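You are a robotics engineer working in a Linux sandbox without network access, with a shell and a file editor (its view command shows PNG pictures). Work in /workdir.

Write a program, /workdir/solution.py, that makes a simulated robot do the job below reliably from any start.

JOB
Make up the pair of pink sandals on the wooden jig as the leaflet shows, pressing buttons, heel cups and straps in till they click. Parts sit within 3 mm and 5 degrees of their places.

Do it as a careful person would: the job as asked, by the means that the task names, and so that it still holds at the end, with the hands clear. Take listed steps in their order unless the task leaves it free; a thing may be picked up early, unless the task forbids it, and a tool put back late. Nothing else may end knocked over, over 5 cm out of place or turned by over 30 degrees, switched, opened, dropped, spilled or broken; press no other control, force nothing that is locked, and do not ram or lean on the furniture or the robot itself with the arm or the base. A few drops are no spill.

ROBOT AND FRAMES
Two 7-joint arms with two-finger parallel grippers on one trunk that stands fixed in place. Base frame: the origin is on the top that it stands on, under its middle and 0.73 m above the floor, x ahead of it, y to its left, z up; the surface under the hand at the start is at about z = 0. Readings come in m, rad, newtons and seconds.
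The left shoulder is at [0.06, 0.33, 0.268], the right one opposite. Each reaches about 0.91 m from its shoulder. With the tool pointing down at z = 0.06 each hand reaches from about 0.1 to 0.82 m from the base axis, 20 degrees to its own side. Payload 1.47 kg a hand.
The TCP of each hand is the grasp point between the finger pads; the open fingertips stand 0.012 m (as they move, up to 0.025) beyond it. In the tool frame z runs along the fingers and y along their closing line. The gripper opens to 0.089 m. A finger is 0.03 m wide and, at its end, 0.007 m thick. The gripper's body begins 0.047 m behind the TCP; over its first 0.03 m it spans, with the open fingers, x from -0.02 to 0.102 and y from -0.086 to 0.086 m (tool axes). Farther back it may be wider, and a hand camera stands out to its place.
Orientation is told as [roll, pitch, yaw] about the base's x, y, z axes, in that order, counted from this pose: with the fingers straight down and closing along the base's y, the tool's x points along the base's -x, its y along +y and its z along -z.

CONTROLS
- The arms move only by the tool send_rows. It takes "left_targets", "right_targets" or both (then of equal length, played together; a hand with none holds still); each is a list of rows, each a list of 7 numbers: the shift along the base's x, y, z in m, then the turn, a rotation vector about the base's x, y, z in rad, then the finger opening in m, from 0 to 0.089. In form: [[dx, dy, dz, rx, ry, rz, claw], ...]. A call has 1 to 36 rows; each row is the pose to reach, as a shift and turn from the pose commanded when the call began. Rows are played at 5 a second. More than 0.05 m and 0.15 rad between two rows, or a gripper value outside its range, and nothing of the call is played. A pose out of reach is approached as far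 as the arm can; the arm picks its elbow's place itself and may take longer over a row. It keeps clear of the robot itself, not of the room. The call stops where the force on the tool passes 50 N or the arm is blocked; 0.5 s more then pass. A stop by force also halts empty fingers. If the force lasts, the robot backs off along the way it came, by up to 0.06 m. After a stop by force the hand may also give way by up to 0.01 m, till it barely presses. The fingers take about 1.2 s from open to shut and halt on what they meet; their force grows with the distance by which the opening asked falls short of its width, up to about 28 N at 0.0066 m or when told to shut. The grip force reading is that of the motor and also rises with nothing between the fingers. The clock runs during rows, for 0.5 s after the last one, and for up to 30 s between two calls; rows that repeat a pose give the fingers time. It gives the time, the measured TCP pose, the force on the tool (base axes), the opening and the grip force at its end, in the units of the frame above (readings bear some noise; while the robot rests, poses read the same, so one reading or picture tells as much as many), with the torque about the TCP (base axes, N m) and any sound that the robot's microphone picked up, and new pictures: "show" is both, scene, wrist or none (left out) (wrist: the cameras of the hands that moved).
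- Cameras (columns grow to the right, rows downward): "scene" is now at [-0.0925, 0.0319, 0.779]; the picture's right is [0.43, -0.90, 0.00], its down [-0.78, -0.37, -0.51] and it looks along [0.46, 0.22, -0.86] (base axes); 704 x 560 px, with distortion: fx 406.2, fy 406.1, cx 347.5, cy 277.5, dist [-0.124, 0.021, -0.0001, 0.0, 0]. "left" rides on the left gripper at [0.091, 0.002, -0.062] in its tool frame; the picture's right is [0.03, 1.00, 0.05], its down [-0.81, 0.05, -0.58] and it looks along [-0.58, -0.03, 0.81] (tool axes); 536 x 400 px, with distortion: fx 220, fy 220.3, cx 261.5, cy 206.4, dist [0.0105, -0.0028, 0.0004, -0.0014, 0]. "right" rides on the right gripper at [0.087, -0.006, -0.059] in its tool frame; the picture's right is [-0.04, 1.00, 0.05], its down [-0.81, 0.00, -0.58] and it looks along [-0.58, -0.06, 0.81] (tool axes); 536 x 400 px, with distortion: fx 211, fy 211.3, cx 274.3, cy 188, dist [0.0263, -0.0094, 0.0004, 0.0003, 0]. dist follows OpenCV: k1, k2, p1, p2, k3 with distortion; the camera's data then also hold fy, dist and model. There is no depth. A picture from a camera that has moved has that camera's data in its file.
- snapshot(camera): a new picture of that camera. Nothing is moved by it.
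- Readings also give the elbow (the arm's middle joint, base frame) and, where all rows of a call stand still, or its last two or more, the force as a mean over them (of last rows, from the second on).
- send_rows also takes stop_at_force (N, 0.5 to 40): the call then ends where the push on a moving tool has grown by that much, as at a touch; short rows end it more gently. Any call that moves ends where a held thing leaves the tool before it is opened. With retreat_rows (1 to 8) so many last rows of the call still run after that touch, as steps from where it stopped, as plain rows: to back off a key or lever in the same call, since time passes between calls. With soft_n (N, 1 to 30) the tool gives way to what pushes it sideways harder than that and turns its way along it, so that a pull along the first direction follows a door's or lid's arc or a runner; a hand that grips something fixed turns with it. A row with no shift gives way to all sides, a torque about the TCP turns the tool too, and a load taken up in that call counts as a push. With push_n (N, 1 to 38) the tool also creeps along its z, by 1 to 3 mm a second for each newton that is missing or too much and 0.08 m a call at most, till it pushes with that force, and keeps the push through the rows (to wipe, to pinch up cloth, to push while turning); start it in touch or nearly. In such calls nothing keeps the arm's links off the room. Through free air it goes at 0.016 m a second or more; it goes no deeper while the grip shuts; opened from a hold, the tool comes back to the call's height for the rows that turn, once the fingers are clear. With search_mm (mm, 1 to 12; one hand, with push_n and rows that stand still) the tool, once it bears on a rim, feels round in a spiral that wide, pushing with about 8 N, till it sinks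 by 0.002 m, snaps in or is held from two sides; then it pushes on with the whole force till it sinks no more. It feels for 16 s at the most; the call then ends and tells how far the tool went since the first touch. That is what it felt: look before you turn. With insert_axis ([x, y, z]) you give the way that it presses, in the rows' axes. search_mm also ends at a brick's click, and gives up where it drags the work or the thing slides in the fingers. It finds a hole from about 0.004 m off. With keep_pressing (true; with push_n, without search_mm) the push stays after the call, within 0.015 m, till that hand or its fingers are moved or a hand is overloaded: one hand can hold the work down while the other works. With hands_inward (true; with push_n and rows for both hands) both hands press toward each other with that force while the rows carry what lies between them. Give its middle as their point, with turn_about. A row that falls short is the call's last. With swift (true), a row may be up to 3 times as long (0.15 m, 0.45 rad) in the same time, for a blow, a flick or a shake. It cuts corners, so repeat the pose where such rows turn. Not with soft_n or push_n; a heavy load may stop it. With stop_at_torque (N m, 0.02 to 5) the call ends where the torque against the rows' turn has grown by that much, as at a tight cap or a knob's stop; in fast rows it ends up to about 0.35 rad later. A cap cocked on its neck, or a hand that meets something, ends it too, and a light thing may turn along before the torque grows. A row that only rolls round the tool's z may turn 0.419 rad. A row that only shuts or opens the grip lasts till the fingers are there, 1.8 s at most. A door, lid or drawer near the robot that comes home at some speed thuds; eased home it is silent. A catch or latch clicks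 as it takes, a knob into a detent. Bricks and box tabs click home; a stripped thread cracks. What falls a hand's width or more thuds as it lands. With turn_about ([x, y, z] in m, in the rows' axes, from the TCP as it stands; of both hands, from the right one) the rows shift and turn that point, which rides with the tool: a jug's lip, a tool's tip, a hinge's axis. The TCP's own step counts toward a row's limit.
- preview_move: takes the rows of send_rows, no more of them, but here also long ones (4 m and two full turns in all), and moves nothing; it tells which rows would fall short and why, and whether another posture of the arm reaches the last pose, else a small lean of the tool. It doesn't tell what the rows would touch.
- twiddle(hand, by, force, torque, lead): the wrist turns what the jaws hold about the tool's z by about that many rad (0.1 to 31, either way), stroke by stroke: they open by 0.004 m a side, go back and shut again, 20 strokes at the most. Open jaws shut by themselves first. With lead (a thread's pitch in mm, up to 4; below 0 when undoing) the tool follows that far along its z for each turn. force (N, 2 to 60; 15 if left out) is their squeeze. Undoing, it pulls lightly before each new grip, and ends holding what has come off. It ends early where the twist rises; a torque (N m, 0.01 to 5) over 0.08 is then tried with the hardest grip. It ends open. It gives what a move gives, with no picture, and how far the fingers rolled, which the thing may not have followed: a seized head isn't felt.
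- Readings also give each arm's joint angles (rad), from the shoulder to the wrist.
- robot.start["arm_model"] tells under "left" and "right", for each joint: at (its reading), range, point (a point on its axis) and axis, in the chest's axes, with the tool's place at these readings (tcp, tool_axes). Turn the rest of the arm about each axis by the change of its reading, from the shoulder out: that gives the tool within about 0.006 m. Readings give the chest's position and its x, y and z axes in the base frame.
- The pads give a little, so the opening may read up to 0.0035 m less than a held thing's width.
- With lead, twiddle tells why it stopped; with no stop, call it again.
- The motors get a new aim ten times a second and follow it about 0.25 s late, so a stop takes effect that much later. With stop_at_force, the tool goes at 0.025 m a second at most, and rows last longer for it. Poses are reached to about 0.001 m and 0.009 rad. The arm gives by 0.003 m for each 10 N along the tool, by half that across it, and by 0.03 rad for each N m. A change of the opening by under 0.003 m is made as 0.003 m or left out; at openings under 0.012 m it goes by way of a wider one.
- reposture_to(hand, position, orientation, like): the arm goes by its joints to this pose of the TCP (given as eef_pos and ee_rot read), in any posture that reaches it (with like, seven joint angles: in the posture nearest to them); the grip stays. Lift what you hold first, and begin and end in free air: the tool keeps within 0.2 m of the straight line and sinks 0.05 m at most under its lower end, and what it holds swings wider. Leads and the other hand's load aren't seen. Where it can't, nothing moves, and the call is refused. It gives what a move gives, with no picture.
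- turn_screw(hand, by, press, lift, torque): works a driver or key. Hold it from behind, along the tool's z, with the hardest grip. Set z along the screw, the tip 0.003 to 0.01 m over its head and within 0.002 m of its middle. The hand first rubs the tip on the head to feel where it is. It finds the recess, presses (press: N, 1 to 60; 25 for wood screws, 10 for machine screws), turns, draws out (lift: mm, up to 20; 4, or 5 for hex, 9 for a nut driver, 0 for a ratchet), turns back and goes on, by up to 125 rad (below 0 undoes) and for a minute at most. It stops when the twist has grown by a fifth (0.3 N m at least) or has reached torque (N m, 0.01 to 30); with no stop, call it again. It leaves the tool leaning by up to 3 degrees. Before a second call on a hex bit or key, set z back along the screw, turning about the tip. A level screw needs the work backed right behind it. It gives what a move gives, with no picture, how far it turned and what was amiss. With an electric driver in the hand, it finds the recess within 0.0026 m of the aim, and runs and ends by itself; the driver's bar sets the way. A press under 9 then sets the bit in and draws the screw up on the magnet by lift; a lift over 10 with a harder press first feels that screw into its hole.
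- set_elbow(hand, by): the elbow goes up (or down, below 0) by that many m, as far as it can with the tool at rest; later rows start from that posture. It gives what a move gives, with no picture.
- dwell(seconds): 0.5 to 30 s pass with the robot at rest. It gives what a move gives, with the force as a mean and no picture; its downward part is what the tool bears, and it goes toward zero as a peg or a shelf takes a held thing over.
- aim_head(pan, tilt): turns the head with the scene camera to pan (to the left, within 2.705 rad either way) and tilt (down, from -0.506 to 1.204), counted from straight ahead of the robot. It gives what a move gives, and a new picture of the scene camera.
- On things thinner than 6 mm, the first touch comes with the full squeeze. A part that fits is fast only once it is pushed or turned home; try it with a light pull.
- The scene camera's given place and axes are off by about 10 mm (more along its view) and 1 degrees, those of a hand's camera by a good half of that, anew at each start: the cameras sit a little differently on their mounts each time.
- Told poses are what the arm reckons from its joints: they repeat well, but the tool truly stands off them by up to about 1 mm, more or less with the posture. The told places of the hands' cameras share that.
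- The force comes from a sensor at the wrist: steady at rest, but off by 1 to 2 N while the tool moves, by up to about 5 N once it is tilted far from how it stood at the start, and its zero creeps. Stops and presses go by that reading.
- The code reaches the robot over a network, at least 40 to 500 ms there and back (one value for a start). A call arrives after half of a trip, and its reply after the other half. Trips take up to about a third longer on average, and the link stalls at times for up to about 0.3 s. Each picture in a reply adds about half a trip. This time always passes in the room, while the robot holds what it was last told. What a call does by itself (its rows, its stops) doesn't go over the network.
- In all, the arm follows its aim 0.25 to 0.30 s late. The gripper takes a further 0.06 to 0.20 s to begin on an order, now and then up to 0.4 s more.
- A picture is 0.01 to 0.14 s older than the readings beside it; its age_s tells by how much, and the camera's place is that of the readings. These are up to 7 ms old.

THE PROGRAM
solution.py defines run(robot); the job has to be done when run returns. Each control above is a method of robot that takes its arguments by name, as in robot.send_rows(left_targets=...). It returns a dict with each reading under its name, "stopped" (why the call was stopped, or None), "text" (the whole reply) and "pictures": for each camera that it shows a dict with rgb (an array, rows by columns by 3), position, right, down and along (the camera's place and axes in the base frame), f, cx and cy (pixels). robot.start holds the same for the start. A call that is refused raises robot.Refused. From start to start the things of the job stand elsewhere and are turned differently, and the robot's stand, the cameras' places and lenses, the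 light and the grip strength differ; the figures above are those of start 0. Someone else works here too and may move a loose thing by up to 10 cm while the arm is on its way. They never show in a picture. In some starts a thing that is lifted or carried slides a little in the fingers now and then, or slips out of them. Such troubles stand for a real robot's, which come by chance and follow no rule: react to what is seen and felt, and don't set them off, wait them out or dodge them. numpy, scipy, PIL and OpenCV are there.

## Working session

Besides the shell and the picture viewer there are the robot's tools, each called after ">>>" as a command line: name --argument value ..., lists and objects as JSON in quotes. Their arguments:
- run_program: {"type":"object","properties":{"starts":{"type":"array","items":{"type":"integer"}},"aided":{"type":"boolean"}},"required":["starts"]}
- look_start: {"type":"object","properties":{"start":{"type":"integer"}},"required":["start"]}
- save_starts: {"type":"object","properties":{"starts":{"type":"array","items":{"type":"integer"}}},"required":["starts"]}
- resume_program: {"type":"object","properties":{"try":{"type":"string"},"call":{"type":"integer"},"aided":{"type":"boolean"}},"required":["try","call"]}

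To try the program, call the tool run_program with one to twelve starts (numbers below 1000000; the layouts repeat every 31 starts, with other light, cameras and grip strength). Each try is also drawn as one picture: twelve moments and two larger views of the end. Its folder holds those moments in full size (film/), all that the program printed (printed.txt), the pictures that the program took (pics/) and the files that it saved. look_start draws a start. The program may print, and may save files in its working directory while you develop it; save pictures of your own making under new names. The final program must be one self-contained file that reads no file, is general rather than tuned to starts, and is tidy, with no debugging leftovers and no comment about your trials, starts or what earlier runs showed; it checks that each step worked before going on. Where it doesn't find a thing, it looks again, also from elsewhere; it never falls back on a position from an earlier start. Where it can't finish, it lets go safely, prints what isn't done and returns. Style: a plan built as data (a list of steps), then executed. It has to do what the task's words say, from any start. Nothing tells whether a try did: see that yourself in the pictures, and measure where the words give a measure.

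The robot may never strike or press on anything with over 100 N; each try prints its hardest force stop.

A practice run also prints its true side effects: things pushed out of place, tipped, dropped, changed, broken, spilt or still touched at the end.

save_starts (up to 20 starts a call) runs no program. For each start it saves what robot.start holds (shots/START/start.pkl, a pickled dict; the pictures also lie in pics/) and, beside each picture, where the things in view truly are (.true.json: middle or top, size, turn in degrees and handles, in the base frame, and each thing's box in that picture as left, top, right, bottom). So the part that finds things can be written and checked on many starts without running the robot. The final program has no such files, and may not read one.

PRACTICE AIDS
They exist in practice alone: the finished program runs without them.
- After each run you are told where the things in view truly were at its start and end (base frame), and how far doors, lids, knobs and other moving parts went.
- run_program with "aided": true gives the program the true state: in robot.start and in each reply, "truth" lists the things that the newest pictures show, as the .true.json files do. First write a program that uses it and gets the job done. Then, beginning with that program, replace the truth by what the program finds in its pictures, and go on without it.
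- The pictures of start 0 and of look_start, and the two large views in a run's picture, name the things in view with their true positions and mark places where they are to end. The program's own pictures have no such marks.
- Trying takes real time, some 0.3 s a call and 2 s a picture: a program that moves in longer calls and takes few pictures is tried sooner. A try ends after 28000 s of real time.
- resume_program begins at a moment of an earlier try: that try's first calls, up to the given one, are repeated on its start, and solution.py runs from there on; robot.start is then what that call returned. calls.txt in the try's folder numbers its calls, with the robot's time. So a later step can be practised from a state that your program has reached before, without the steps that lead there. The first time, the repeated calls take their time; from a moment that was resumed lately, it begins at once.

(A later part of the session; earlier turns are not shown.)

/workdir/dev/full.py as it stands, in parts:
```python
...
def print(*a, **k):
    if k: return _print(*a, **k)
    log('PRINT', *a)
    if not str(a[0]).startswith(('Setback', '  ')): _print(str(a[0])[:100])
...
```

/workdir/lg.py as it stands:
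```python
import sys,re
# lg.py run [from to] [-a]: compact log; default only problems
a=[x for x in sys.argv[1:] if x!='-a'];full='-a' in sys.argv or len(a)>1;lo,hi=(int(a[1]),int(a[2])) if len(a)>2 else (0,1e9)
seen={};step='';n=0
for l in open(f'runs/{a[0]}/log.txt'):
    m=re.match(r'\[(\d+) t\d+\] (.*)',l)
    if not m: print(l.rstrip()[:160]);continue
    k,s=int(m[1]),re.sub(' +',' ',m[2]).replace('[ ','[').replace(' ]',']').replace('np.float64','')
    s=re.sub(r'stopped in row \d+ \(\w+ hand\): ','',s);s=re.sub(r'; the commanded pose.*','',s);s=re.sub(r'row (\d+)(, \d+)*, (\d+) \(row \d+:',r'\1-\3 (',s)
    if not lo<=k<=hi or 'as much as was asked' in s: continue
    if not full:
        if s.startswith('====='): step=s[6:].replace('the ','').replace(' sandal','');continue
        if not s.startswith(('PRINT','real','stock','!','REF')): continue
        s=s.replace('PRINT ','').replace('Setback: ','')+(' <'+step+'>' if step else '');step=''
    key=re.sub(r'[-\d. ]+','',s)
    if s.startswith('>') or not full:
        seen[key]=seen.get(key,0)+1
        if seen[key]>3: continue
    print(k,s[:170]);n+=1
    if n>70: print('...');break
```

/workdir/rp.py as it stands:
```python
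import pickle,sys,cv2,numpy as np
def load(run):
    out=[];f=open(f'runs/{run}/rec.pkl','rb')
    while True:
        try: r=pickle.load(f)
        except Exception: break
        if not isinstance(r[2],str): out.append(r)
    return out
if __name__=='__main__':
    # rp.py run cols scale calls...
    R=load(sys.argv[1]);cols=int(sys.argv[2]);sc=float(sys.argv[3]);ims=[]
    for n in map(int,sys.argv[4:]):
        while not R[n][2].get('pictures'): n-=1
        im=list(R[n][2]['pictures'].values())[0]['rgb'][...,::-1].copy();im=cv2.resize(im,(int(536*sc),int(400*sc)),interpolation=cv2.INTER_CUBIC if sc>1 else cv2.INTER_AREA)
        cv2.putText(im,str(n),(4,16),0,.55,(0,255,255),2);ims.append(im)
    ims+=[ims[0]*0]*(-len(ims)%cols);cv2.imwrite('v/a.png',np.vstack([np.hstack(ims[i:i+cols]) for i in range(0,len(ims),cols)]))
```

>>> run_program --starts '[56,34,27,61,43,39]' --aided true

```text
start 56: the program ran to its end; ended at 1588 s after 973 calls; force stops 0; side effects: none; picture: runs/017_start56/film.png
truly, at the start (base frame, m): left black outsole middle [0.336, 0.181, 0.008], turned 26.0 degrees; left cork midsole middle [0.357, 0.296, -0.003], turned -8.0 degrees; left cream footbed middle [0.2, -0.383, -0.005], turned 165.0 degrees; right black outsole middle [0.303, -0.196, 0.008], turned -15.0 degrees; right cork midsole middle [0.234, -0.282, -0.003], turned -15.0 degrees; right cream footbed middle [0.295, 0.407, -0.005], turned 173.0 degrees; teal cushion button middle [0.223, 0.03, -0.005], turned -40.0 degrees; teal cushion button middle [0.183, -0.063, -0.005], turned 30.0 degrees; pink heel cup middle [0.101, 0.173, 0.01], turned 8.0 degrees; pink buckle strap middle [0.612, 0.221, 0.0], turned 156.0 degrees; pink flower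 strap middle [0.588, 0.341, 0.0], turned 180.0 degrees; teal cushion button middle [0.167, 0.083, -0.005], turned -38.0 degrees; teal cushion button middle [0.258, -0.034, -0.005], turned -95.0 degrees; pink heel cup middle [0.581, -0.308, 0.01], turned -42.0 degrees; pink buckle strap middle [0.43, -0.292, 0.02], turned -8.0 degrees; pink flower strap middle [0.567, -0.462, 0.0], turned -47.0 degrees
truly, at the end (base frame, m): left black outsole middle [0.393, 0.048, 0.021], turned -8.0 degrees; left cork midsole middle [0.393, 0.048, 0.019], turned -8.0 degrees; left cream footbed middle [0.393, 0.048, 0.029], turned -8.0 degrees; right black outsole middle [0.376, -0.063, 0.021], turned -8.0 degrees; right cork midsole middle [0.376, -0.063, 0.019], turned -8.0 degrees; right cream footbed middle [0.376, -0.063, 0.029], turned -8.0 degrees; teal cushion button middle [0.41, 0.046, 0.038], turned 78.0 degrees; teal cushion button middle [0.322, -0.056, 0.038], turned -31.0 degrees; pink heel cup middle [0.34, 0.056, 0.045], turned -8.0 degrees; pink buckle strap middle [0.387, 0.052, 0.05], turned -8.0 degrees; pink flower strap middle [0.432, 0.043, 0.045], turned 173.0 degrees; teal cushion button middle [0.339, 0.056, 0.038], turned -34.0 degrees; teal cushion button middle [0.393, -0.066, 0.038], turned 36.0 degrees; pink heel cup middle [0.323, -0.056, 0.045], turned -8.0 degrees; pink buckle strap middle [0.369, -0.065, 0.05], turned -8.0 degrees; pink flower strap middle [0.415, -0.068, 0.045], turned -8.0 degrees
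Both sandals are made up.

start 34: the program ran to its end; ended at 1326 s after 1022 calls; force stops 0; side effects: none; picture: runs/017_start34/film.png
truly, at the start (base frame, m): left black outsole middle [0.32, 0.23, 0.015], turned -157.0 degrees; left cork midsole middle [0.179, 0.684, 0.004], turned -156.0 degrees; left cream footbed middle [0.196, 0.807, 0.002], turned -4.0 degrees; right black outsole middle [0.278, 0.57, 0.015], turned 168.0 degrees; right cork midsole middle [0.323, 0.131, 0.004], turned 4.0 degrees; right cream footbed middle [0.267, -0.007, 0.002], turned 12.0 degrees; teal cushion button middle [0.242, 0.437, 0.002], turned 74.0 degrees; teal cushion button middle [0.125, 0.199, 0.002], turned 171.0 degrees; pink heel cup middle [0.444, 0.609, 0.022], turned 4.0 degrees; pink buckle strap middle [0.517, 0.821, 0.007], turned 21.0 degrees; pink flower strap middle [0.558, 0.72, 0.007], turned -144.0 degrees; teal cushion button middle [0.242, 0.34, 0.002], turned -41.0 degrees; teal cushion button middle [0.189, 0.468, 0.002], turned 167.0 degrees; pink heel cup middle [0.576, 0.139, 0.018], turned -16.0 degrees; pink buckle strap middle [0.185, 0.138, 0.007], turned -90.0 degrees; pink flower strap middle [0.64, 0.049, 0.007], turned 138.0 degrees
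truly, at the end (base frame, m): left black outsole middle [0.374, 0.471, 0.029], turned 3.0 degrees; left cork midsole middle [0.374, 0.471, 0.027], turned 4.0 degrees; left cream footbed middle [0.374, 0.471, 0.038], turned 4.0 degrees; right black outsole middle [0.381, 0.351, 0.029], turned 3.0 degrees; right cork midsole middle [0.381, 0.351, 0.027], turned 3.0 degrees; right cream footbed middle [0.381, 0.351, 0.038], turned 3.0 degrees; teal cushion button middle [0.392, 0.473, 0.047], turned 46.0 degrees; teal cushion button middle [0.323, 0.347, 0.047], turned 179.0 degrees; pink heel cup middle [0.316, 0.468, 0.056], turned 4.0 degrees; pink buckle strap middle [0.367, 0.474, 0.061], turned 4.0 degrees; pink flower strap middle [0.416, 0.474, 0.056], turned 4.0 degrees; teal cushion button middle [0.399, 0.351, 0.047], turned -30.0 degrees; teal cushion button middle [0.316, 0.468, 0.047], turned -6.0 degrees; pink heel cup middle [0.323, 0.347, 0.056], turned 3.0 degrees; pink buckle strap middle [0.374, 0.347, 0.061], turned 3.0 degrees; pink flower strap middle [0.423, 0.354, 0.056], turned -177.0 degrees
Both sandals are made up.

start 27: the program ran to its end; ended at 1418 s after 815 calls; force stops 0; side effects: none; picture: runs/017_start27/film.png
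truly, at the start (base frame, m): left black outsole middle [0.433, 0.44, 0.013], turned -23.0 degrees; left cork midsole middle [0.298, 0.004, 0.001], turned 167.0 degrees; left cream footbed middle [0.48, 0.616, -0.001], turned -26.0 degrees; right black outsole middle [0.291, 0.101, 0.013], turned -23.0 degrees; right cork midsole middle [0.458, 0.529, 0.001], turned 163.0 degrees; right cream footbed middle [0.278, -0.098, -0.001], turned 10.0 degrees; teal cushion button middle [0.3, 0.461, -0.001], turned -19.0 degrees; teal cushion button middle [0.182, 0.265, -0.001], turned 148.0 degrees; pink heel cup middle [0.583, 0.416, 0.02], turned -13.0 degrees; pink buckle strap middle [0.607, 0.497, 0.026], turned -13.0 degrees; pink flower strap middle [0.741, 0.479, 0.005], turned 164.0 degrees; teal cushion button middle [0.314, 0.189, -0.001], turned 161.0 degrees; teal cushion button middle [0.261, 0.294, -0.001], turned 139.0 degrees; pink heel cup middle [0.54, -0.114, 0.016], turned 164.0 degrees; pink buckle strap middle [0.484, -0.039, 0.026], turned -13.0 degrees; pink flower strap middle [0.463, -0.129, 0.02], turned -13.0 degrees
truly, at the end (base frame, m): left black outsole middle [0.45, 0.239, 0.036], turned -13.0 degrees; left cork midsole middle [0.298, 0.004, 0.001], turned 167.0 degrees; left cream footbed middle [0.48, 0.616, -0.001], turned -26.0 degrees; right black outsole middle [0.291, 0.101, 0.013], turned -23.0 degrees; right cork midsole middle [0.458, 0.529, 0.001], turned 163.0 degrees; right cream footbed middle [0.278, -0.098, -0.001], turned 10.0 degrees; teal cushion button middle [0.3, 0.461, -0.001], turned -19.0 degrees; teal cushion button middle [0.182, 0.265, -0.001], turned 148.0 degrees; pink heel cup middle [0.583, 0.416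, 0.02], turned -13.0 degrees; pink buckle strap middle [0.607, 0.497, 0.026], turned -13.0 degrees; pink flower strap middle [0.741, 0.479, 0.005], turned 164.0 degrees; teal cushion button middle [0.314, 0.189, -0.001], turned 161.0 degrees; teal cushion button middle [0.261, 0.294, -0.001], turned 139.0 degrees; pink heel cup middle [0.54, -0.114, 0.016], turned 164.0 degrees; pink buckle strap middle [0.484, -0.039, 0.026], turned -13.0 degrees; pink flower strap middle [0.463, -0.129, 0.02], turned -13.0 degrees
Not done: place the outsole of the left sandal; place the outsole of the right sandal; place the mid

start 61: the program ran to its end; ended at 2433 s after 1293 calls; force stops 0; side effects: none; picture: runs/017_start61/film.png
truly, at the start (base frame, m): left black outsole middle [0.202, 0.432, 0.01], turned -6.0 degrees; left cork midsole middle [0.237, -0.107, -0.002], turned -25.0 degrees; left cream footbed middle [0.455, 0.648, -0.004], turned -4.0 degrees; right black outsole middle [0.211, 0.266, 0.01], turned -112.0 degrees; right cork midsole middle [0.335, 0.009, -0.002], turned 168.0 degrees; right cream footbed middle [0.42, 0.549, -0.004], turned 170.0 degrees; teal cushion button middle [0.359, 0.097, -0.004], turned -67.0 degrees; teal cushion button middle [0.223, 0.503, -0.004], turned 138.0 degrees; pink heel cup middle [0.496, 0.431, 0.013], turned -122.0 degrees; pink buckle strap middle [0.616, 0.681, 0.001], turned 136.0 degrees; pink flower strap middle [0.765, 0.54, 0.002], turned -100.0 degrees; teal cushion button middle [0.287, 0.268, -0.004], turned 50.0 degrees; teal cushion button middle [0.082, 0.162, -0.004], turned 39.0 degrees; pink heel cup middle [0.487, 0.056, 0.018], turned -14.0 degrees; pink buckle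 strap middle [0.282, 0.141, 0.001], turned 127.0 degrees; pink flower strap middle [0.529, -0.142, 0.002], turned -87.0 degrees
truly, at the end (base frame, m): left black outsole middle [0.47, 0.32, 0.025], turned -14.0 degrees; left cork midsole middle [0.47, 0.32, 0.022], turned -14.0 degrees; left cream footbed middle [0.47, 0.32, 0.034], turned -13.0 degrees; right black outsole middle [0.44, 0.198, 0.025], turned -14.0 degrees; right cork midsole middle [0.44, 0.198, 0.022], turned -14.0 degrees; right cream footbed middle [0.42, 0.549, -0.004], turned 170.0 degrees; teal cushion button middle [0.359, 0.097, -0.004], turned -67.0 degrees; teal cushion button middle [0.223, 0.503, -0.004], turned 138.0 degrees; pink heel cup middle [0.496, 0.431, 0.013], turned -122.0 degrees; pink buckle strap middle [0.616, 0.681, 0.001], turned 136.0 degrees; pink flower strap middle [0.765, 0.54, 0.002], turned -100.0 degrees; teal cushion button middle [0.287, 0.268, -0.004], turned 50.0 degrees; teal cushion button middle [0.082, 0.162, -0.004], turned 39.0 degrees; pink heel cup middle [0.487, 0.056, 0.018], turned -14.0 degrees; pink buckle strap middle [0.282, 0.141, 0.001], turned 127.0 degrees; pink flower strap middle [0.529, -0.142, 0.002], turned -87.0 degrees
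Not done: place the footbed of the left sandal; place the footbed of the right sandal; place the but

start 43: the program ran to its end; ended at 2221 s after 1569 calls; force stops 0; side effects: sa instep r is still touched; picture: runs/017_start43/film.png
truly, at the start (base frame, m): left black outsole middle [0.297, 0.235, 0.008], turned 4.0 degrees; left cork midsole middle [0.22, 0.317, -0.003], turned 26.0 degrees; left cream footbed middle [0.252, 0.438, -0.005], turned 5.0 degrees; right black outsole middle [0.305, -0.113, 0.008], turned -13.0 degrees; right cork midsole middle [0.315, -0.229, -0.003], turned 28.0 degrees; right cream footbed middle [0.233, -0.347, -0.005], turned -12.0 degrees; teal cushion button middle [0.136, 0.196, -0.005], turned 27.0 degrees; teal cushion button middle [0.103, 0.054, -0.005], turned -72.0 degrees; pink heel cup middle [0.434, 0.257, 0.015], turned 4.0 degrees; pink buckle strap middle [0.561, 0.427, 0.0], turned -120.0 degrees; pink flower strap middle [0.515, 0.354, 0.0], turned -51.0 degrees; teal cushion button middle [0.162, -0.036, -0.005], turned 145.0 degrees; teal cushion button middle [0.087, -0.027, -0.005], turned 81.0 degrees; pink heel cup middle [0.575, -0.184, 0.011], turned 128.0 degrees; pink buckle strap middle [0.491, -0.381, 0.0], turned -144.0 degrees; pink flower strap middle [0.657, -0.298, 0.0], turned 82.0 degrees
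truly, at the end (base frame, m): left black outsole middle [0.364, 0.115, 0.022], turned 4.0 degrees; left cork midsole middle [0.364, 0.115, 0.019], turned 4.0 degrees; left cream footbed middle [0.364, 0.115, 0.03], turned 4.0 degrees; right black outsole middle [0.372, 0.0, 0.022], turned 4.0 degrees; right cork midsole middle [0.372, 0.0, 0.019], turned 4.0 degrees; right cream footbed middle [0.372, 0.0, 0.03], turned 3.0 degrees; teal cushion button middle [0.308, 0.111, 0.04], turned 23.0 degrees; teal cushion button middle [0.382, 0.117, 0.04], turned 149.0 degrees; pink heel cup middle [0.308, 0.111, 0.048], turned 4.0 degrees; pink buckle strap middle [0.357, 0.118, 0.053], turned 4.0 degrees; pink flower strap middle [0.515, 0.354, 0.0], turned -51.0 degrees; teal cushion button middle [0.315, -0.004, 0.04], turned -10.0 degrees; teal cushion button middle [0.39, 0.0, 0.04], turned 31.0 degrees; pink heel cup middle [0.315, -0.004, 0.048], turned 3.0 degrees; pink buckle strap middle [0.363, -0.574, 0.314], turned 5.0 degrees; pink flower strap middle [0.657, -0.298, 0.0], turned 82.0 degrees
Not done: place the buckle strap of the right sandal; press the buckle strap of the right sandal; pl

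start 39: the program ran to its end; ended at 945 s after 783 calls; force stops 0; side effects: none; picture: runs/017_start39/film.png
truly, at the start (base frame, m): left black outsole middle [0.273, 0.434, 0.019], turned 24.0 degrees; left cork midsole middle [0.407, 0.552, 0.007], turned -11.0 degrees; left cream footbed middle [0.241, -0.106, 0.005], turned -178.0 degrees; right black outsole middle [0.369, 0.101, 0.019], turned -17.0 degrees; right cork midsole middle [0.355, -0.009, 0.007], turned -10.0 degrees; right cream footbed middle [0.404, 0.663, 0.005], turned 157.0 degrees; teal cushion button middle [0.519, 0.407, 0.005], turned 88.0 degrees; teal cushion button middle [0.41, 0.414, 0.005], turned 122.0 degrees; pink heel cup middle [0.577, 0.431, 0.026], turned -11.0 degrees; pink buckle strap middle [0.794, 0.536, 0.01], turned 2.0 degrees; pink flower strap middle [0.711, 0.519, 0.01], turned 173.0 degrees; teal cushion button middle [0.215, 0.26, 0.005], turned 99.0 degrees; teal cushion button middle [0.294, 0.343, 0.005], turned 169.0 degrees; pink heel cup middle [0.506, 0.06, 0.026], turned -11.0 degrees; pink buckle strap middle [0.546, -0.056, 0.027], turned -18.0 degrees; pink flower strap middle [0.606, -0.147, 0.01], turned 72.0 degrees
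truly, at the end (base frame, m): left black outsole middle [0.475, 0.321, 0.034], turned -11.0 degrees; left cork midsole middle [0.475, 0.322, 0.031], turned -11.0 degrees; left cream footbed middle [0.475, 0.322, 0.042], turned -10.0 degrees; right black outsole middle [0.453, 0.199, 0.034], turned -11.0 degrees; right cork midsole middle [0.453, 0.199, 0.031], turned -11.0 degrees; right cream footbed middle [0.453, 0.199, 0.042], turned -11.0 degrees; teal cushion button middle [0.494, 0.318, 0.052], turned 29.0 degrees; teal cushion button middle [0.416, 0.333, 0.052], turned -17.0 degrees; pink heel cup middle [0.416, 0.333, 0.061], turned -10.0 degrees; pink buckle strap middle [0.468, 0.326, 0.067], turned -10.0 degrees; pink flower strap middle [0.518, 0.314, 0.061], turned -10.0 degrees; teal cushion button middle [0.393, 0.21, 0.052], turned -40.0 degrees; teal cushion button middle [0.471, 0.195, 0.052], turned 24.0 degrees; pink heel cup middle [0.393, 0.21, 0.061], turned -11.0 degrees; pink buckle strap middle [0.445, 0.197, 0.067], turned -11.0 degrees; pink flower strap middle [0.496, 0.191, 0.061], turned -11.0 degrees
Both sandals are made up.
```

```bash
cd /workdir; for s in 27 61 43; do echo "## $s"; python lg.py 017_start$s | cut -c1-150 | head -42; done
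```

```text
## 27
52 stock -0.003 178.061 Counter() [('buckle strap', (0.59)), ('heel cup', (0.58))] <place outsole of left>
85 stock -0.005 178.586 Counter() [('buckle strap', (0.58)), ('buckle strap', (0.53))]
99 the held thing left the tool <place outsole of left>
179 stock -0.005 178.586 Counter({('outsole', 1): 1}) [('heel cup', (0.6)), ('buckle strap', (0.59))] <place outsole of left>
212 stock -0.006 178.432 Counter({('outsole', 1): 1}) [('buckle strap', (0.6)), ('button', (0.59)), ('buckle strap', (0.55))]
212 no loose outsole is to be seen
265 stock -0.006 178.994 Counter() [('buckle strap', (0.53))] <place outsole of left>
298 stock -0.006 178.718 Counter({('outsole', 1): 1}) [('buckle strap', (0.56)), ('buckle strap', (0.47))]
298 no loose outsole is to be seen
351 stock -0.005 178.414 Counter() [('heel cup', (0.58)), ('buckle strap', (0.53))] <place outsole of left>
383 stock -0.006 178.343 Counter({('outsole', 1): 1}) [('buckle strap', (0.59)), ('buckle strap', (0.54))]
383 no loose outsole is to be seen
436 stock -0.006 178.837 Counter({('outsole', 1): 1}) [('heel cup', (0.59)), ('button', (0.59))] <place outsole of left>
469 stock -0.005 178.248 Counter({('outsole', 1): 1}) [('button', (0.6)), ('buckle strap', (0.59)), ('buckle strap', (0.59))]
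522 stock -0.006 178.933 Counter() [('heel cup', (0.6)), ('buckle strap', (0.53))] <place outsole of left>
555 stock -0.005 178.399 Counter({('outsole', 1): 1}) [('buckle strap', (0.56)), ('buckle strap', (0.56))]
608 stock -0.005 178.399 Counter() [('button', (0.6)), ('buckle strap', (0.54))] <place outsole of left>
693 stock -0.005 178.855 Counter({('outsole', 1): 1}) [('heel cup', (0.59)), ('button', (0.59))] <place outsole of left>
778 stock -0.005 178.962 Counter() [('buckle strap', (0.52))] <place outsole of left>
815 Not done: place the outsole of the left sandal; place the outsole of the right sandal; place the midsole of the left sandal; place the midsole of 
815 real 1462.5428531169891 cpu 449.931443103
## 61
52 stock -0.007 183.265 Counter() [('buckle strap', (0.57))] <place outsole of left>
104 stock -0.009 183.648 Counter() [('buckle strap', (0.6))]
119 the outsole wasn't where it was expected <place outsole of left>
233 ! in midsole -1.0 [0.45 -0.19 27.17 1.49 1.89 0.51] [-0.2 -0.2 -0.8] <place midsole of left>
289 ! in footbed -1.0 [0.41 -0.05 12.2 2.78 -2.51 -0.87] [-0.1 -0.4 -0.7] <place footbed of left>
294 ! in footbed 1.812 [-1.17 1.29 8.52 6.18 -0.01 2.14] [-1.1 -0.4 0.3]
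296 ! slid footbed 0.209 0.355 [0.39 -1.49 -4.53 5.03 55.09 15.93]
301 ! in footbed 1.535 [1.13 -0.1 8.61 3.34 -1.72 1.51] [-0.4 -0.4 -0.9]
303 the footbed has left the fingers
382 stock -0.009 183.648 Counter() [('button', (0.59))] <place footbed of left>
438 stock -0.009 183.648 Counter({('footbed', 1): 1}) []
438 no loose footbed is to be seen
491 stock -0.009 183.648 Counter() [('heel cup', (0.6)), ('buckle strap', (0.56))] <place footbed of left>
548 stock -0.009 183.648 Counter({('footbed', 1): 1}) []
548 no loose footbed is to be seen
601 stock -0.009 183.648 Counter() [('heel cup', (0.57)), ('buckle strap', (0.56))] <place footbed of left>
657 stock -0.009 183.648 Counter({('footbed', 1): 1}) [('buckle strap', (0.6))]
657 no loose footbed is to be seen
710 stock -0.009 183.648 Counter() [('heel cup', (0.59))] <place footbed of left>
762 stock -0.009 183.648 Counter({('footbed', 1): 1}) []
815 stock -0.009 183.648 Counter() [('buckle strap', (0.55))] <place footbed of left>
868 stock -0.009 183.648 Counter({('footbed', 1): 1}) [('buckle strap', (0.6))]
921 stock -0.009 183.648 Counter() [('buckle strap', (0.58)), ('heel cup', (0.58))] <place footbed of left>
1026 stock -0.009 183.648 Counter() [('flower strap', (0.59))] <place footbed of left>
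1131 stock -0.009 183.648 Counter() [('heel cup', (0.59)), ('buckle strap', (0.56))] <place footbed of left>
1237 stock -0.009 183.648 Counter() [('buckle strap', (0.59))] <place footbed of left>
1293 Not done: place the footbed of the left sandal; place the footbed of the right sandal; place the button of the left sandal; press the button of t
1293 real 2221.7082085609436 cpu 523.592419502
## 43
53 stock -0.009 170.263 Counter() [] <place outsole of left>
99 stock -0.009 170.002 Counter() []
509 ! slid heel cup 0.5 0.802 [-1.97 0.51 0.85 -3.97 -25.6 3.46] <place heel cup of left>
519 ! in heel cup 1.5 [-0.62 -0.71 6.96 -1.35 2.28 0.48] [0.2 0.1 0.7]
526 ! in heel cup 1.5 [-1.56 -0.35 6.74 0.09 -5.81 1.43] [0.1 0. 1.]
533 ! in heel cup 1.5 [0.39 0.09 6.76 7.75 2.93 -8.52] [0.2 0. 1.]
540 ! slid heel cup 0.447 0.809 [0.92 -0.03 -0.47 0.45 35.91 -0.18]
556 the heel cup didn't go onto its seat
614 the fingers didn't close on the heel cup <place heel cup of right>
623 the fingers met something beside the heel cup <place heel cup of right>
816 the buckle strap wasn't where it was expected <place buckle strap of right>
866 stock -0.01 170.002 Counter() [('buckle strap', (0.44))] <place buckle strap of right>
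903 stock -0.01 170.002 Counter({('buckle strap', 0): 1}) []
903 no loose buckle strap is to be seen
953 stock -0.01 170.002 Counter({('buckle strap', 0): 1}) [('flower strap', (0.56))] <place buckle strap of right>
974 stock -0.01 170.002 Counter({('buckle strap', 0): 1}) []
974 no loose buckle strap is to be seen
1027 stock -0.01 170.002 Counter({('buckle strap', 0): 1}) [] <place buckle strap of right>
1051 stock -0.01 170.002 Counter({('buckle strap', 0): 1}) []
1051 no loose buckle strap is to be seen
1101 stock -0.01 170.002 Counter() [('buckle strap', (0.44))] <place buckle strap of right>
1188 stock -0.01 170.002 Counter({('buckle strap', 0): 1}) [('flower strap', (0.58))] <place buckle strap of right>
1262 stock -0.01 170.002 Counter({('buckle strap', 0): 1}) [] <place buckle strap of right>
1336 stock -0.01 170.002 Counter() [('buckle strap', (0.45))] <place buckle strap of right>
1423 stock -0.01 170.002 Counter({('buckle strap', 0): 1}) [('flower strap', (0.58))] <place buckle strap of right>
1447 stock -0.01 170.002 Counter() [('buckle strap', (0.48))]
1476 the buckle strap wasn't where it was expected
1569 Not done: place the buckle strap of the right sandal; press the buckle strap of the right sandal; place the flower strap of the left sandal; pres
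1569 real 2583.7384452819824 cpu 420.174654128
```

```bash
cd /workdir && python lg.py 017_start61 262 304 | cut -c1-130; echo; python lg.py 017_start43 795 820 | cut -c1-130; python - <<'E'
from rp import load
for r,lo,hi in(('27',95,130),('61',280,330),('43',800,835),('43',505,560)):
    R=load('017_start'+r);n=0;o=[]
    for name,kw,x in R[1:]:
        if isinstance(x,str):continue
        n+=1
        if name=='snapshot' and lo<=n<=hi:o.append(n)
    print(r,o)
E
```

```text
263 in midsole -1.0 [0.52 -0.73 0.13 2.3 -0.56 1.91] [-0.2 -1.2 0.9]
267 confirm midsole 0.876 242 [-0.14 -0.01 -0.07 0.34 1.06 -4.82] vs truth [0.65 0.31 0.12] 0
267 seated 1.019 [0.4 -0.64 0.06 2.64 0.5 -2.9]
267 ===== place the footbed of the left sandal
267 transfer footbed left True 1.116 [0.46 0.65 -0.] [0.47 0.32 0.03] 0.058 0.308 0.102
270 confirm footbed 0.969 341 [-0.46 -0.11 -0.02 -0.05 -0.14 0.29] vs truth [0.39 -0.12 0.21] 0
274 down [0.4 -0.41 0.11 -1.22 1.44 2.66] [0. -0.5 -0.3]
276 grip 57.508 53.2 [-1.1 -0.8 2.4]
279 held footbed 0.915 0.917 [-0.11 -0.04 -0.06 -0.46 -1.74 -2.92]
282 held footbed 0.86 0.861 [-0.1 -0.06 -0.07 -1.03 -2. -3.43]
282 confirm midsole 0.884 182 [0.1 -0.02 0.26 0.03 0.09 0.51] vs truth [0.16 0.48 0.01] 0
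284 held footbed 0.873 0.873 [-0.09 -0.05 -0.04 -0.79 -2.13 -3.43]
289 ! in footbed -1.0 [0.41 -0.05 12.2 2.78 -2.51 -0.87] [-0.1 -0.4 -0.7]
291 held footbed 0.646 0.855 [-0.26 -0.02 -3.11 -2.88 -29.27 -8.13]
294 ! in footbed 1.812 [-1.17 1.29 8.52 6.18 -0.01 2.14] [-1.1 -0.4 0.3]
296 held footbed 0.209 0.355 [-0.4 -2.51 0.01 4.28 0.28 -10.18]
296 ! slid footbed 0.209 0.355 [0.39 -1.49 -4.53 5.03 55.09 15.93]
301 ! in footbed 1.535 [1.13 -0.1 8.61 3.34 -1.72 1.51] [-0.4 -0.4 -0.9]
303 held footbed 0.187 0.268 [-0.65 -1.34 0.11 6.93 -1.97 -23.03]
303 PRINT Setback: the footbed has left the fingers

816 PRINT Setback: the buckle strap wasn't where it was expected
816 ===== place the buckle strap of the right sandal
27 [97, 106, 110, 114, 118, 122, 126]
61 [282, 284, 291, 296, 303, 310, 314, 318, 322, 326, 330]
43 [800, 804, 808, 812, 816, 820, 824, 828, 832]
43 [509, 512, 514, 521, 528, 535, 540, 547, 554, 559]
```

```bash
cd /workdir && cat > rps.py <<'E'
import sys,cv2,numpy as np
from rp import load
# rps.py cols scale run:n,n,n run:n ...
cols,sc=int(sys.argv[1]),float(sys.argv[2]);ims=[]
for a in sys.argv[3:]:
    run,ns=a.split(':');R=[x for x in load(run) if not isinstance(x[2],str)]
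    for n in map(int,ns.split(',')):
        while R[n][0]!='snapshot': n+=1
        im=cv2.resize(R[n][2]['pictures'][R[n][1]['camera']]['rgb'][...,::-1],(int(536*sc),int(400*sc)),interpolation=cv2.INTER_AREA);cv2.putText(im,f'{run[9:]}:{n}',(2,14),0,.5,(0,255,255),2);ims.append(im)
ims+=[ims[0]*0]*(-len(ims)%cols);cv2.imwrite('v/a.png',np.vstack([np.hstack(ims[i:i+cols]) for i in range(0,len(ims),cols)]))
E
python rps.py 4 0.65 017_start27:106,110,114,118 017_start61:284,291,296,310 017_start43:514,521,528,540,774,778,782,786; python lg.py 017_start43 755 795 | cut -c1-130;  python lg.py 017_start43 498 556 | cut -c1-130
```

```text
757 confirm buckle strap 0.754 148 [-0.42 -0.11 0.47 0.77 2.52 0.47] vs truth [-0.25 0.91 0.73] 0
757 seated 1.673 [-0.05 -0.12 1.56 2.06 5.01 4.02]
757 ===== press the buckle strap of the left sandal
765 press [0.97 0.03 1.16] [-0.5 0.3 4.1]
766 press [0.58 0.13 1.06] [-0.1 0.6 7.6]
767 press [-0.02 0.23 0.66] [0.8 0.7 14.8]
768  > heard: snap
768 press [-0.11 0.63 -0.44] [1. 1. 20.1]
769 ===== place the buckle strap of the right sandal
769 transfer buckle strap right False 4.835 [0.49 -0.38 0.] [0.34 -0.13 0.] 0.02 0.328 0.026
774 confirm buckle strap 0.793 172 [0.71 -0.31 -0.1 -1.98 2.76 2.57] vs truth [-0.15 -0.11 0.52] 90
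778 down [0.37 -0.38 -0.25 0.33 -1.42 4.06] [0.4 0.5 0.1]
780 grip 19.817 19.1 [0.4 0.4 0.3]
783 held buckle strap 0.696 0.729 [0.6 0.98 0.28 1.44 0.17 -1.65]
786 held buckle strap 0.678 0.7 [0.66 1.05 0.23 1.21 0.23 -0.92]
788 set -1.966 [0.82 -0.56 0.15 -5.18 0.79 -1.66] [0.5 0.3 0.7]
792 confirm buckle strap 0.009 170 [-3.1 0.96 0.05 -0.42 0.42 3.11] vs truth [-0.72 -3.86 -49.72] 90
500 confirm heel cup 0.694 152 [-0.72 0.2 -0. 2.42 -0.93 5.5] vs truth [-1.67 1. 1.11] 0
504 down [-0.56 0.31 -0.21 2.97 -1.91 -1.62] [-0.2 0.4 0.3]
506 grip 43.909 43.5 [-0.1 0. 0.6]
509 held heel cup 0.5 0.802 [0.03 0.64 0.37 -2.5 -2.73 -2.57]
509 ! slid heel cup 0.5 0.802 [-1.97 0.51 0.85 -3.97 -25.6 3.46]
512 held heel cup 0.675 0.766 [0.13 -0.01 -0.1 -0.48 1.08 -1.76]
512 confirm footbed 0.881 135 [-0.47 1. 0.44 0.03 -0.16 -3.31] vs truth [-1.25 0.47 1.08] 0
514 held heel cup 0.445 0.804 [-0.37 -0.1 -0.73 2.31 4.76 -0.21]
519 ! in heel cup 1.5 [-0.62 -0.71 6.96 -1.35 2.28 0.48] [0.2 0.1 0.7]
521 held heel cup 0.447 0.802 [-0.42 -0.15 -0.71 2.48 4.59 -1.18]
526 ! in heel cup 1.5 [-1.56 -0.35 6.74 0.09 -5.81 1.43] [0.1 0. 1.]
528 held heel cup 0.433 0.799 [-0.37 -0.09 -0.73 2.2 4.79 -0.44]
533 ! in heel cup 1.5 [0.39 0.09 6.76 7.75 2.93 -8.52] [0.2 0. 1.]
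535 held heel cup 0.44 0.791 [-0.38 -0.07 -0.72 2.43 4.73 0.92]
538 ! in heel cup 1.5 [0.3 0.71 4.65 -1.49 -11.8 -2.64] [-0.1 0.2 0.8]
540 held heel cup 0.447 0.809 [-0.44 -0.09 -0.7 2.02 4.55 0.56]
540 ! slid heel cup 0.447 0.809 [0.92 -0.03 -0.47 0.45 35.91 -0.18]
545 ! in heel cup 1.5 [-0.17 -1.53 5.96 1.62 0.63 -0.69] [-0.3 0.1 1.]
547 held heel cup 0.81 0.79 [0.01 -0.01 -0.01 0.59 0.05 1.7]
552 ! in heel cup 1.5 [-2.58 1.06 6.07 1.04 0.64 -2.39] [0. 0.3 1.4]
554 held heel cup 0.804 0.797 [0.01 -0. -0.02 0.42 0.18 -1.45]
556 ! in heel cup 1.5 [1.72 0.39 6.08 0.18 0.72 0.74] [0. -0.3 1.1]
556 PRINT Setback: the heel cup didn't go onto its seat
```

View /workdir/v/a.png

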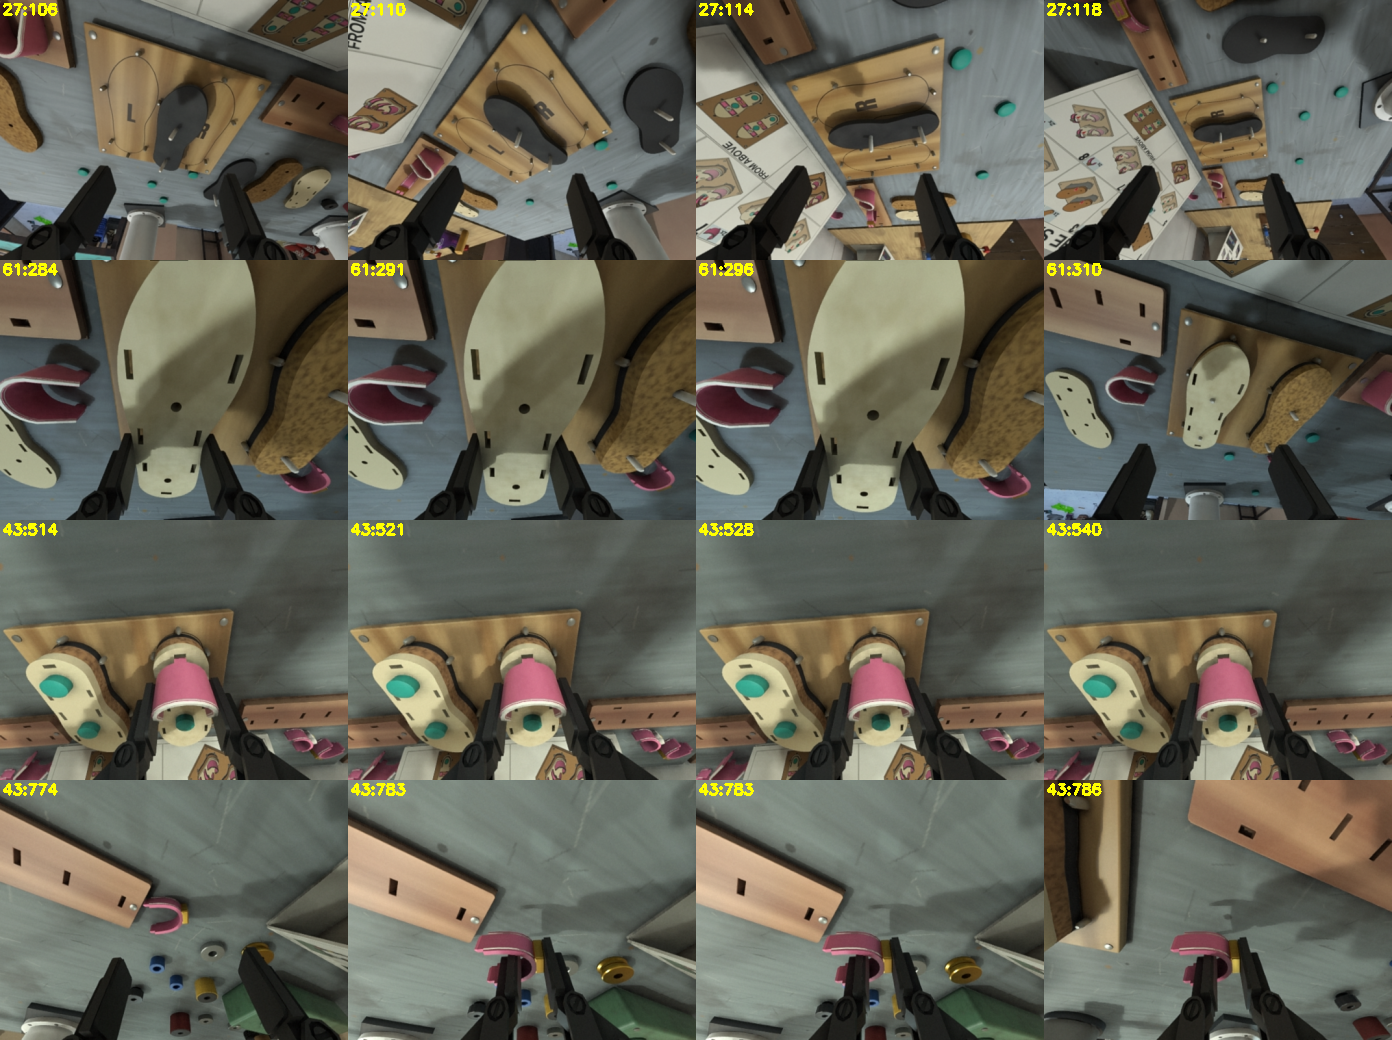

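```bash
cd /workdir && cat > dev/probe.py <<'E'
import numpy as np
np.set_printoptions(suppress=True,precision=1,linewidth=200)
def run(robot):
    s=robot.start;h='left' if s['left_eef_pos'][2]<.2 else 'right';p0=np.array(s[h+'_eef_pos']);w=CLAW;cur=np.zeros(3)
    def mv(to):
        nonlocal cur
        d=(np.array(to)-cur)/1000;cur=np.array(to,float);return robot.send_rows(**{h+'_targets':[[*d,0,0,0,w]]*2})
    for o in [(0,0),(0,.8),(0,-.8),(.8,0),(-.8,0),(0,1.6),(0,-1.6),(1.6,0),(-1.6,0),(0,0)]:
        f0=np.array(mv((*o,0))[h+'_ft_force']);F=[]
        for z in np.arange(1.5,10,1.):
            r=mv((*o,-z));f=r[h+'_ft_force']-f0;F.append(round(f[2]))
            if f[2]>5:break
        print(o,(r[h+'_eef_pos']-p0)*1000,f,np.array(r[h+'_wrist_torque'])*100,F);mv((*o,0))
E
python - <<'E'
from rp import load
for r,n in(('61',288),('43',518)):
    R=[x for x in load('017_start'+r) if not isinstance(x[2],str)]
    print([ (k,v[-1] if isinstance(v,list) else v) for k,v in R[n+1][1].items()])
E
sed -n '288,291p' runs/017_start61/calls.txt | cut -c1-150
```

```text
[('left_targets', [0.0, 0.0, -0.019395597683314697, 0.0, 0.0, 0.0, 0.05150793633141769]), ('stop_at_force', 7)]
[('right_targets', [0.0, 0.0, -0.0076575722140172775, 8.212904692691803e-15, 9.078141237927644e-18, -2.461614601819291e-18, 0.03590900685476034]), ('stop_at_force', 7)]
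288 490.1 s send_rows
289 492.1 s send_rows
290 493.5 s send_rows
291 494.0 s snapshot
```

```bash
cd /workdir && sed 's/CLAW/(.0515 if s[h+"_width"]>.05 else .0359)/' dev/probe.py > solution.py
```

```text
(no output)
```

>>> resume_program --try "017_start61" --call 288

```text
start 61: the program ran to its end; ended at 641 s after 105 calls; force stops 0; side effects: sa footbed l is still touched; picture: runs/018_start61/film.png
truly, at the start (base frame, m): left black outsole middle [0.202, 0.432, 0.01], turned -6.0 degrees; left cork midsole middle [0.237, -0.107, -0.002], turned -25.0 degrees; left cream footbed middle [0.455, 0.648, -0.004], turned -4.0 degrees; right black outsole middle [0.211, 0.266, 0.01], turned -112.0 degrees; right cork midsole middle [0.335, 0.009, -0.002], turned 168.0 degrees; right cream footbed middle [0.42, 0.549, -0.004], turned 170.0 degrees; teal cushion button middle [0.359, 0.097, -0.004], turned -67.0 degrees; teal cushion button middle [0.223, 0.503, -0.004], turned 138.0 degrees; pink heel cup middle [0.496, 0.431, 0.013], turned -122.0 degrees; pink buckle strap middle [0.616, 0.681, 0.001], turned 136.0 degrees; pink flower strap middle [0.765, 0.54, 0.002], turned -100.0 degrees; teal cushion button middle [0.287, 0.268, -0.004], turned 50.0 degrees; teal cushion button middle [0.082, 0.162, -0.004], turned 39.0 degrees; pink heel cup middle [0.487, 0.056, 0.018], turned -14.0 degrees; pink buckle strap middle [0.282, 0.141, 0.001], turned 127.0 degrees; pink flower strap middle [0.529, -0.142, 0.002], turned -87.0 degrees
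truly, at the end (base frame, m): left black outsole middle [0.47, 0.319, 0.025], turned -14.0 degrees; left cork midsole middle [0.469, 0.32, 0.022], turned -13.0 degrees; left cream footbed middle [0.47, 0.321, 0.057], turned -13.0 degrees; right black outsole middle [0.44, 0.198, 0.025], turned -14.0 degrees; right cork midsole middle [0.44, 0.198, 0.022], turned -14.0 degrees; right cream footbed middle [0.42, 0.549, -0.004], turned 170.0 degrees; teal cushion button middle [0.359, 0.097, -0.004], turned -67.0 degrees; teal cushion button middle [0.223, 0.503, -0.004], turned 138.0 degrees; pink heel cup middle [0.496, 0.431, 0.013], turned -122.0 degrees; pink buckle strap middle [0.616, 0.681, 0.001], turned 136.0 degrees; pink flower strap middle [0.765, 0.54, 0.002], turned -100.0 degrees; teal cushion button middle [0.287, 0.268, -0.004], turned 50.0 degrees; teal cushion button middle [0.082, 0.162, -0.004], turned 39.0 degrees; pink heel cup middle [0.487, 0.056, 0.018], turned -14.0 degrees; pink buckle strap middle [0.282, 0.141, 0.001], turned 127.0 degrees; pink flower strap middle [0.529, -0.142, 0.002], turned -87.0 degrees
(0, 0) [ 0.1  0.6 -3.2] [-1.8  0.1  5.3] [ 0.  4. -8.] [0, 1, 2, 5]
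(0, 0.8) [ 0.   1.8 -8.9] [-0.5 -0.1  2.4] [ 3. -4. -3.] [0, 0, 2, 3, 4, 3, 1, 1, 2]
(0, -0.8) [ 0.2 -0.3 -9.2] [-0.3  0.1  0.1] [ 6. -7.  0.] [0, 0, 0, 0, 0, 0, 0, 0, 0]
(0.8, 0) [ 0.8 -0.1 -9.1] [-0.1 -0.1  0.1] [ 8. -9.  0.] [0, 0, 0, 0, 0, 0, 0, 0, 0]
(-0.8, 0) [-0.4  0.5 -9.2] [ 0.7 -0.1  1. ] [ 8. -8. -1.] [0, 0, 0, 0, 0, 0, 0, 0, 1]
(0, 1.6) [ 0.5  2.1 -9.1] [-0.8  0.1  1.6] [  5. -11.   0.] [0, 0, 0, 0, 0, 0, 0, 1, 2]
(0, -1.6) [ 0.2 -1.1 -9.4] [-0.1  0.8  2.1] [16. -8. -1.] [0, 0, 0, 0, 0, 0, 0, 1, 2]
(1.6, 0) [ 1.7  0.2 -8.9] [-1.2  0.4  2.8] [  5. -11.  -1.] [0, 0, 0, 0, 0, 0, 0, 1, 3]
(-1.6, 0) [-1.1  0.6 -9.6] [ 0.8 -0.1  0.7] [ 8. -7.  0.] [0, 0, 0, 0, 0, 0, 0, 0, 1]
(0, 0) [ 0.1  0.7 -9.5] [-0.1 -0.4  0.9] [  6. -13.  -2.] [0, 0, 0, 0, 0, 0, 0, 0, 1]
```

>>> resume_program --try "017_start43" --call 518

```text
start 43: the program ran to its end; ended at 724 s after 88 calls; force stops 0; side effects: sa cup l is still touched; picture: runs/019_start43/film.png
truly, at the start (base frame, m): left black outsole middle [0.297, 0.235, 0.008], turned 4.0 degrees; left cork midsole middle [0.22, 0.317, -0.003], turned 26.0 degrees; left cream footbed middle [0.252, 0.438, -0.005], turned 5.0 degrees; right black outsole middle [0.305, -0.113, 0.008], turned -13.0 degrees; right cork midsole middle [0.315, -0.229, -0.003], turned 28.0 degrees; right cream footbed middle [0.233, -0.347, -0.005], turned -12.0 degrees; teal cushion button middle [0.136, 0.196, -0.005], turned 27.0 degrees; teal cushion button middle [0.103, 0.054, -0.005], turned -72.0 degrees; pink heel cup middle [0.434, 0.257, 0.015], turned 4.0 degrees; pink buckle strap middle [0.561, 0.427, 0.0], turned -120.0 degrees; pink flower strap middle [0.515, 0.354, 0.0], turned -51.0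 degrees; teal cushion button middle [0.162, -0.036, -0.005], turned 145.0 degrees; teal cushion button middle [0.087, -0.027, -0.005], turned 81.0 degrees; pink heel cup middle [0.575, -0.184, 0.011], turned 128.0 degrees; pink buckle strap middle [0.491, -0.381, 0.0], turned -144.0 degrees; pink flower strap middle [0.657, -0.298, 0.0], turned 82.0 degrees
truly, at the end (base frame, m): left black outsole middle [0.363, 0.115, 0.022], turned 4.0 degrees; left cork midsole middle [0.363, 0.115, 0.019], turned 4.0 degrees; left cream footbed middle [0.363, 0.114, 0.03], turned 4.0 degrees; right black outsole middle [0.372, 0.0, 0.022], turned 4.0 degrees; right cork midsole middle [0.372, 0.0, 0.019], turned 4.0 degrees; right cream footbed middle [0.372, 0.001, 0.03], turned 4.0 degrees; teal cushion button middle [0.307, 0.111, 0.04], turned 23.0 degrees; teal cushion button middle [0.381, 0.116, 0.04], turned 149.0 degrees; pink heel cup middle [0.307, 0.111, 0.057], turned 4.0 degrees; pink buckle strap middle [0.561, 0.427, 0.0], turned -120.0 degrees; pink flower strap middle [0.515, 0.354, 0.0], turned -51.0 degrees; teal cushion button middle [0.316, -0.004, 0.04], turned -10.0 degrees; teal cushion button middle [0.39, 0.001, 0.04], turned 32.0 degrees; pink heel cup middle [0.575, -0.184, 0.011], turned 128.0 degrees; pink buckle strap middle [0.491, -0.381, 0.0], turned -144.0 degrees; pink flower strap middle [0.657, -0.298, 0.0], turned 82.0 degrees
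(0, 0) [-0.4  0.  -2.3] [-1.1 -2.6  6.8] [-4.  1. -2.] [0, 0, 2, 5, 7]
(0, 0.8) [-0.4  0.7 -2.2] [-0.7 -1.3  5.2] [-2. -1. -1.] [0, 0, 2, 5]
(0, -0.8) [-0.1 -1.  -2.2] [-0.7 -1.5  5.3] [-3. -5. -2.] [0, 0, 3, 5, 5]
(0.8, 0) [ 0.4  0.1 -8.1] [-0.2 -0.4  2.7] [-6. -2. -1.] [0, 0, 1, 1, 1, 0, 0, 0, 3]
(-0.8, 0) [-0.9 -0.4 -8.2] [-0.5 -0.5  2.7] [-4. -5. -1.] [0, 0, 0, 1, 2, 0, 0, 1, 3]
(0, 1.6) [-0.3  2.  -2.2] [-1.3 -2.4  7. ] [-4. -5. -3.] [0, 1, 3, 5, 7]
(0, -1.6) [-0.1 -1.6 -8.2] [-0.3  2.2  2.2] [-2. -1. -1.] [0, 0, 0, 1, 2, 1, 0, 0, 2]
(1.6, 0) [ 1.  -0.5 -8.2] [-0.5 -0.2  1.9] [-3. -4. -1.] [0, 0, 0, 1, 3, 5, 0, 0, 2]
(-1.6, 0) [-2.1 -0.3 -2.3] [-0.6 -1.6  5.2] [ 1. -2. -1.] [0, 0, 2, 5]
(0, 0) [-0.2 -0.1 -8.1] [-0.1 -0.1  2.2] [-2. -7. -1.] [0, 0, 0, 1, 1, 0, 0, 0, 2]
```

```bash
cd /workdir && cat > solution.py <<'E'
import numpy as np
np.set_printoptions(suppress=True,precision=1,linewidth=200)
def run(robot):
    s=robot.start;h='left' if s['left_eef_pos'][2]<.2 else 'right';p0=np.array(s[h+'_eef_pos']);w=(.047 if s[h+"_width"]>.05 else .0359);cur=np.zeros(3);last=s
    def mv(*to,**k):
        nonlocal cur
        r=robot.send_rows(**{h+'_targets':[[*(np.array(t)-cur)/1000,0,0,0,w] for t in to]},**k);cur=np.array(to[-1],float)
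        if r['stopped']:cur=(r[h+'_eef_pos']-p0)*1000
        return r
    for o in [(0,0),(0,1.8),(0,0),(0,-1.8),(0,0),(1.8,0),(0,0),(-1.8,0),(1,1),(-1,-1),(1.5,-1),(-1.5,1)]:
        r=mv((*cur[:2],0),(*o,0),(*o,0));f0=np.array(r[h+'_ft_force']);k=np.arange(30);R=np.interp(k,(0,5,24,29),(0,1.2,1.2,0))
        r=mv(*np.c_[o[0]+R*np.cos(k*1.05),o[1]+R*np.sin(k*1.05),-1-k*.2],stop_at_force=8)
        a=((r[h+'_eef_pos']-p0)*1000,r[h+'_ft_force']-f0,(r['stopped'] or '')[11:17])
        r=mv(*[cur-(0,0,d) for d in (1,2,3) if cur[2]-d>-8.5 or w>.04],stop_at_force=8)
        print(o,*a,(r[h+'_eef_pos']-p0)*1000,r[h+'_ft_force']-f0,r[h+'_width'])
    mv((*cur[:2],0))
E
```

```text
(no output)
```

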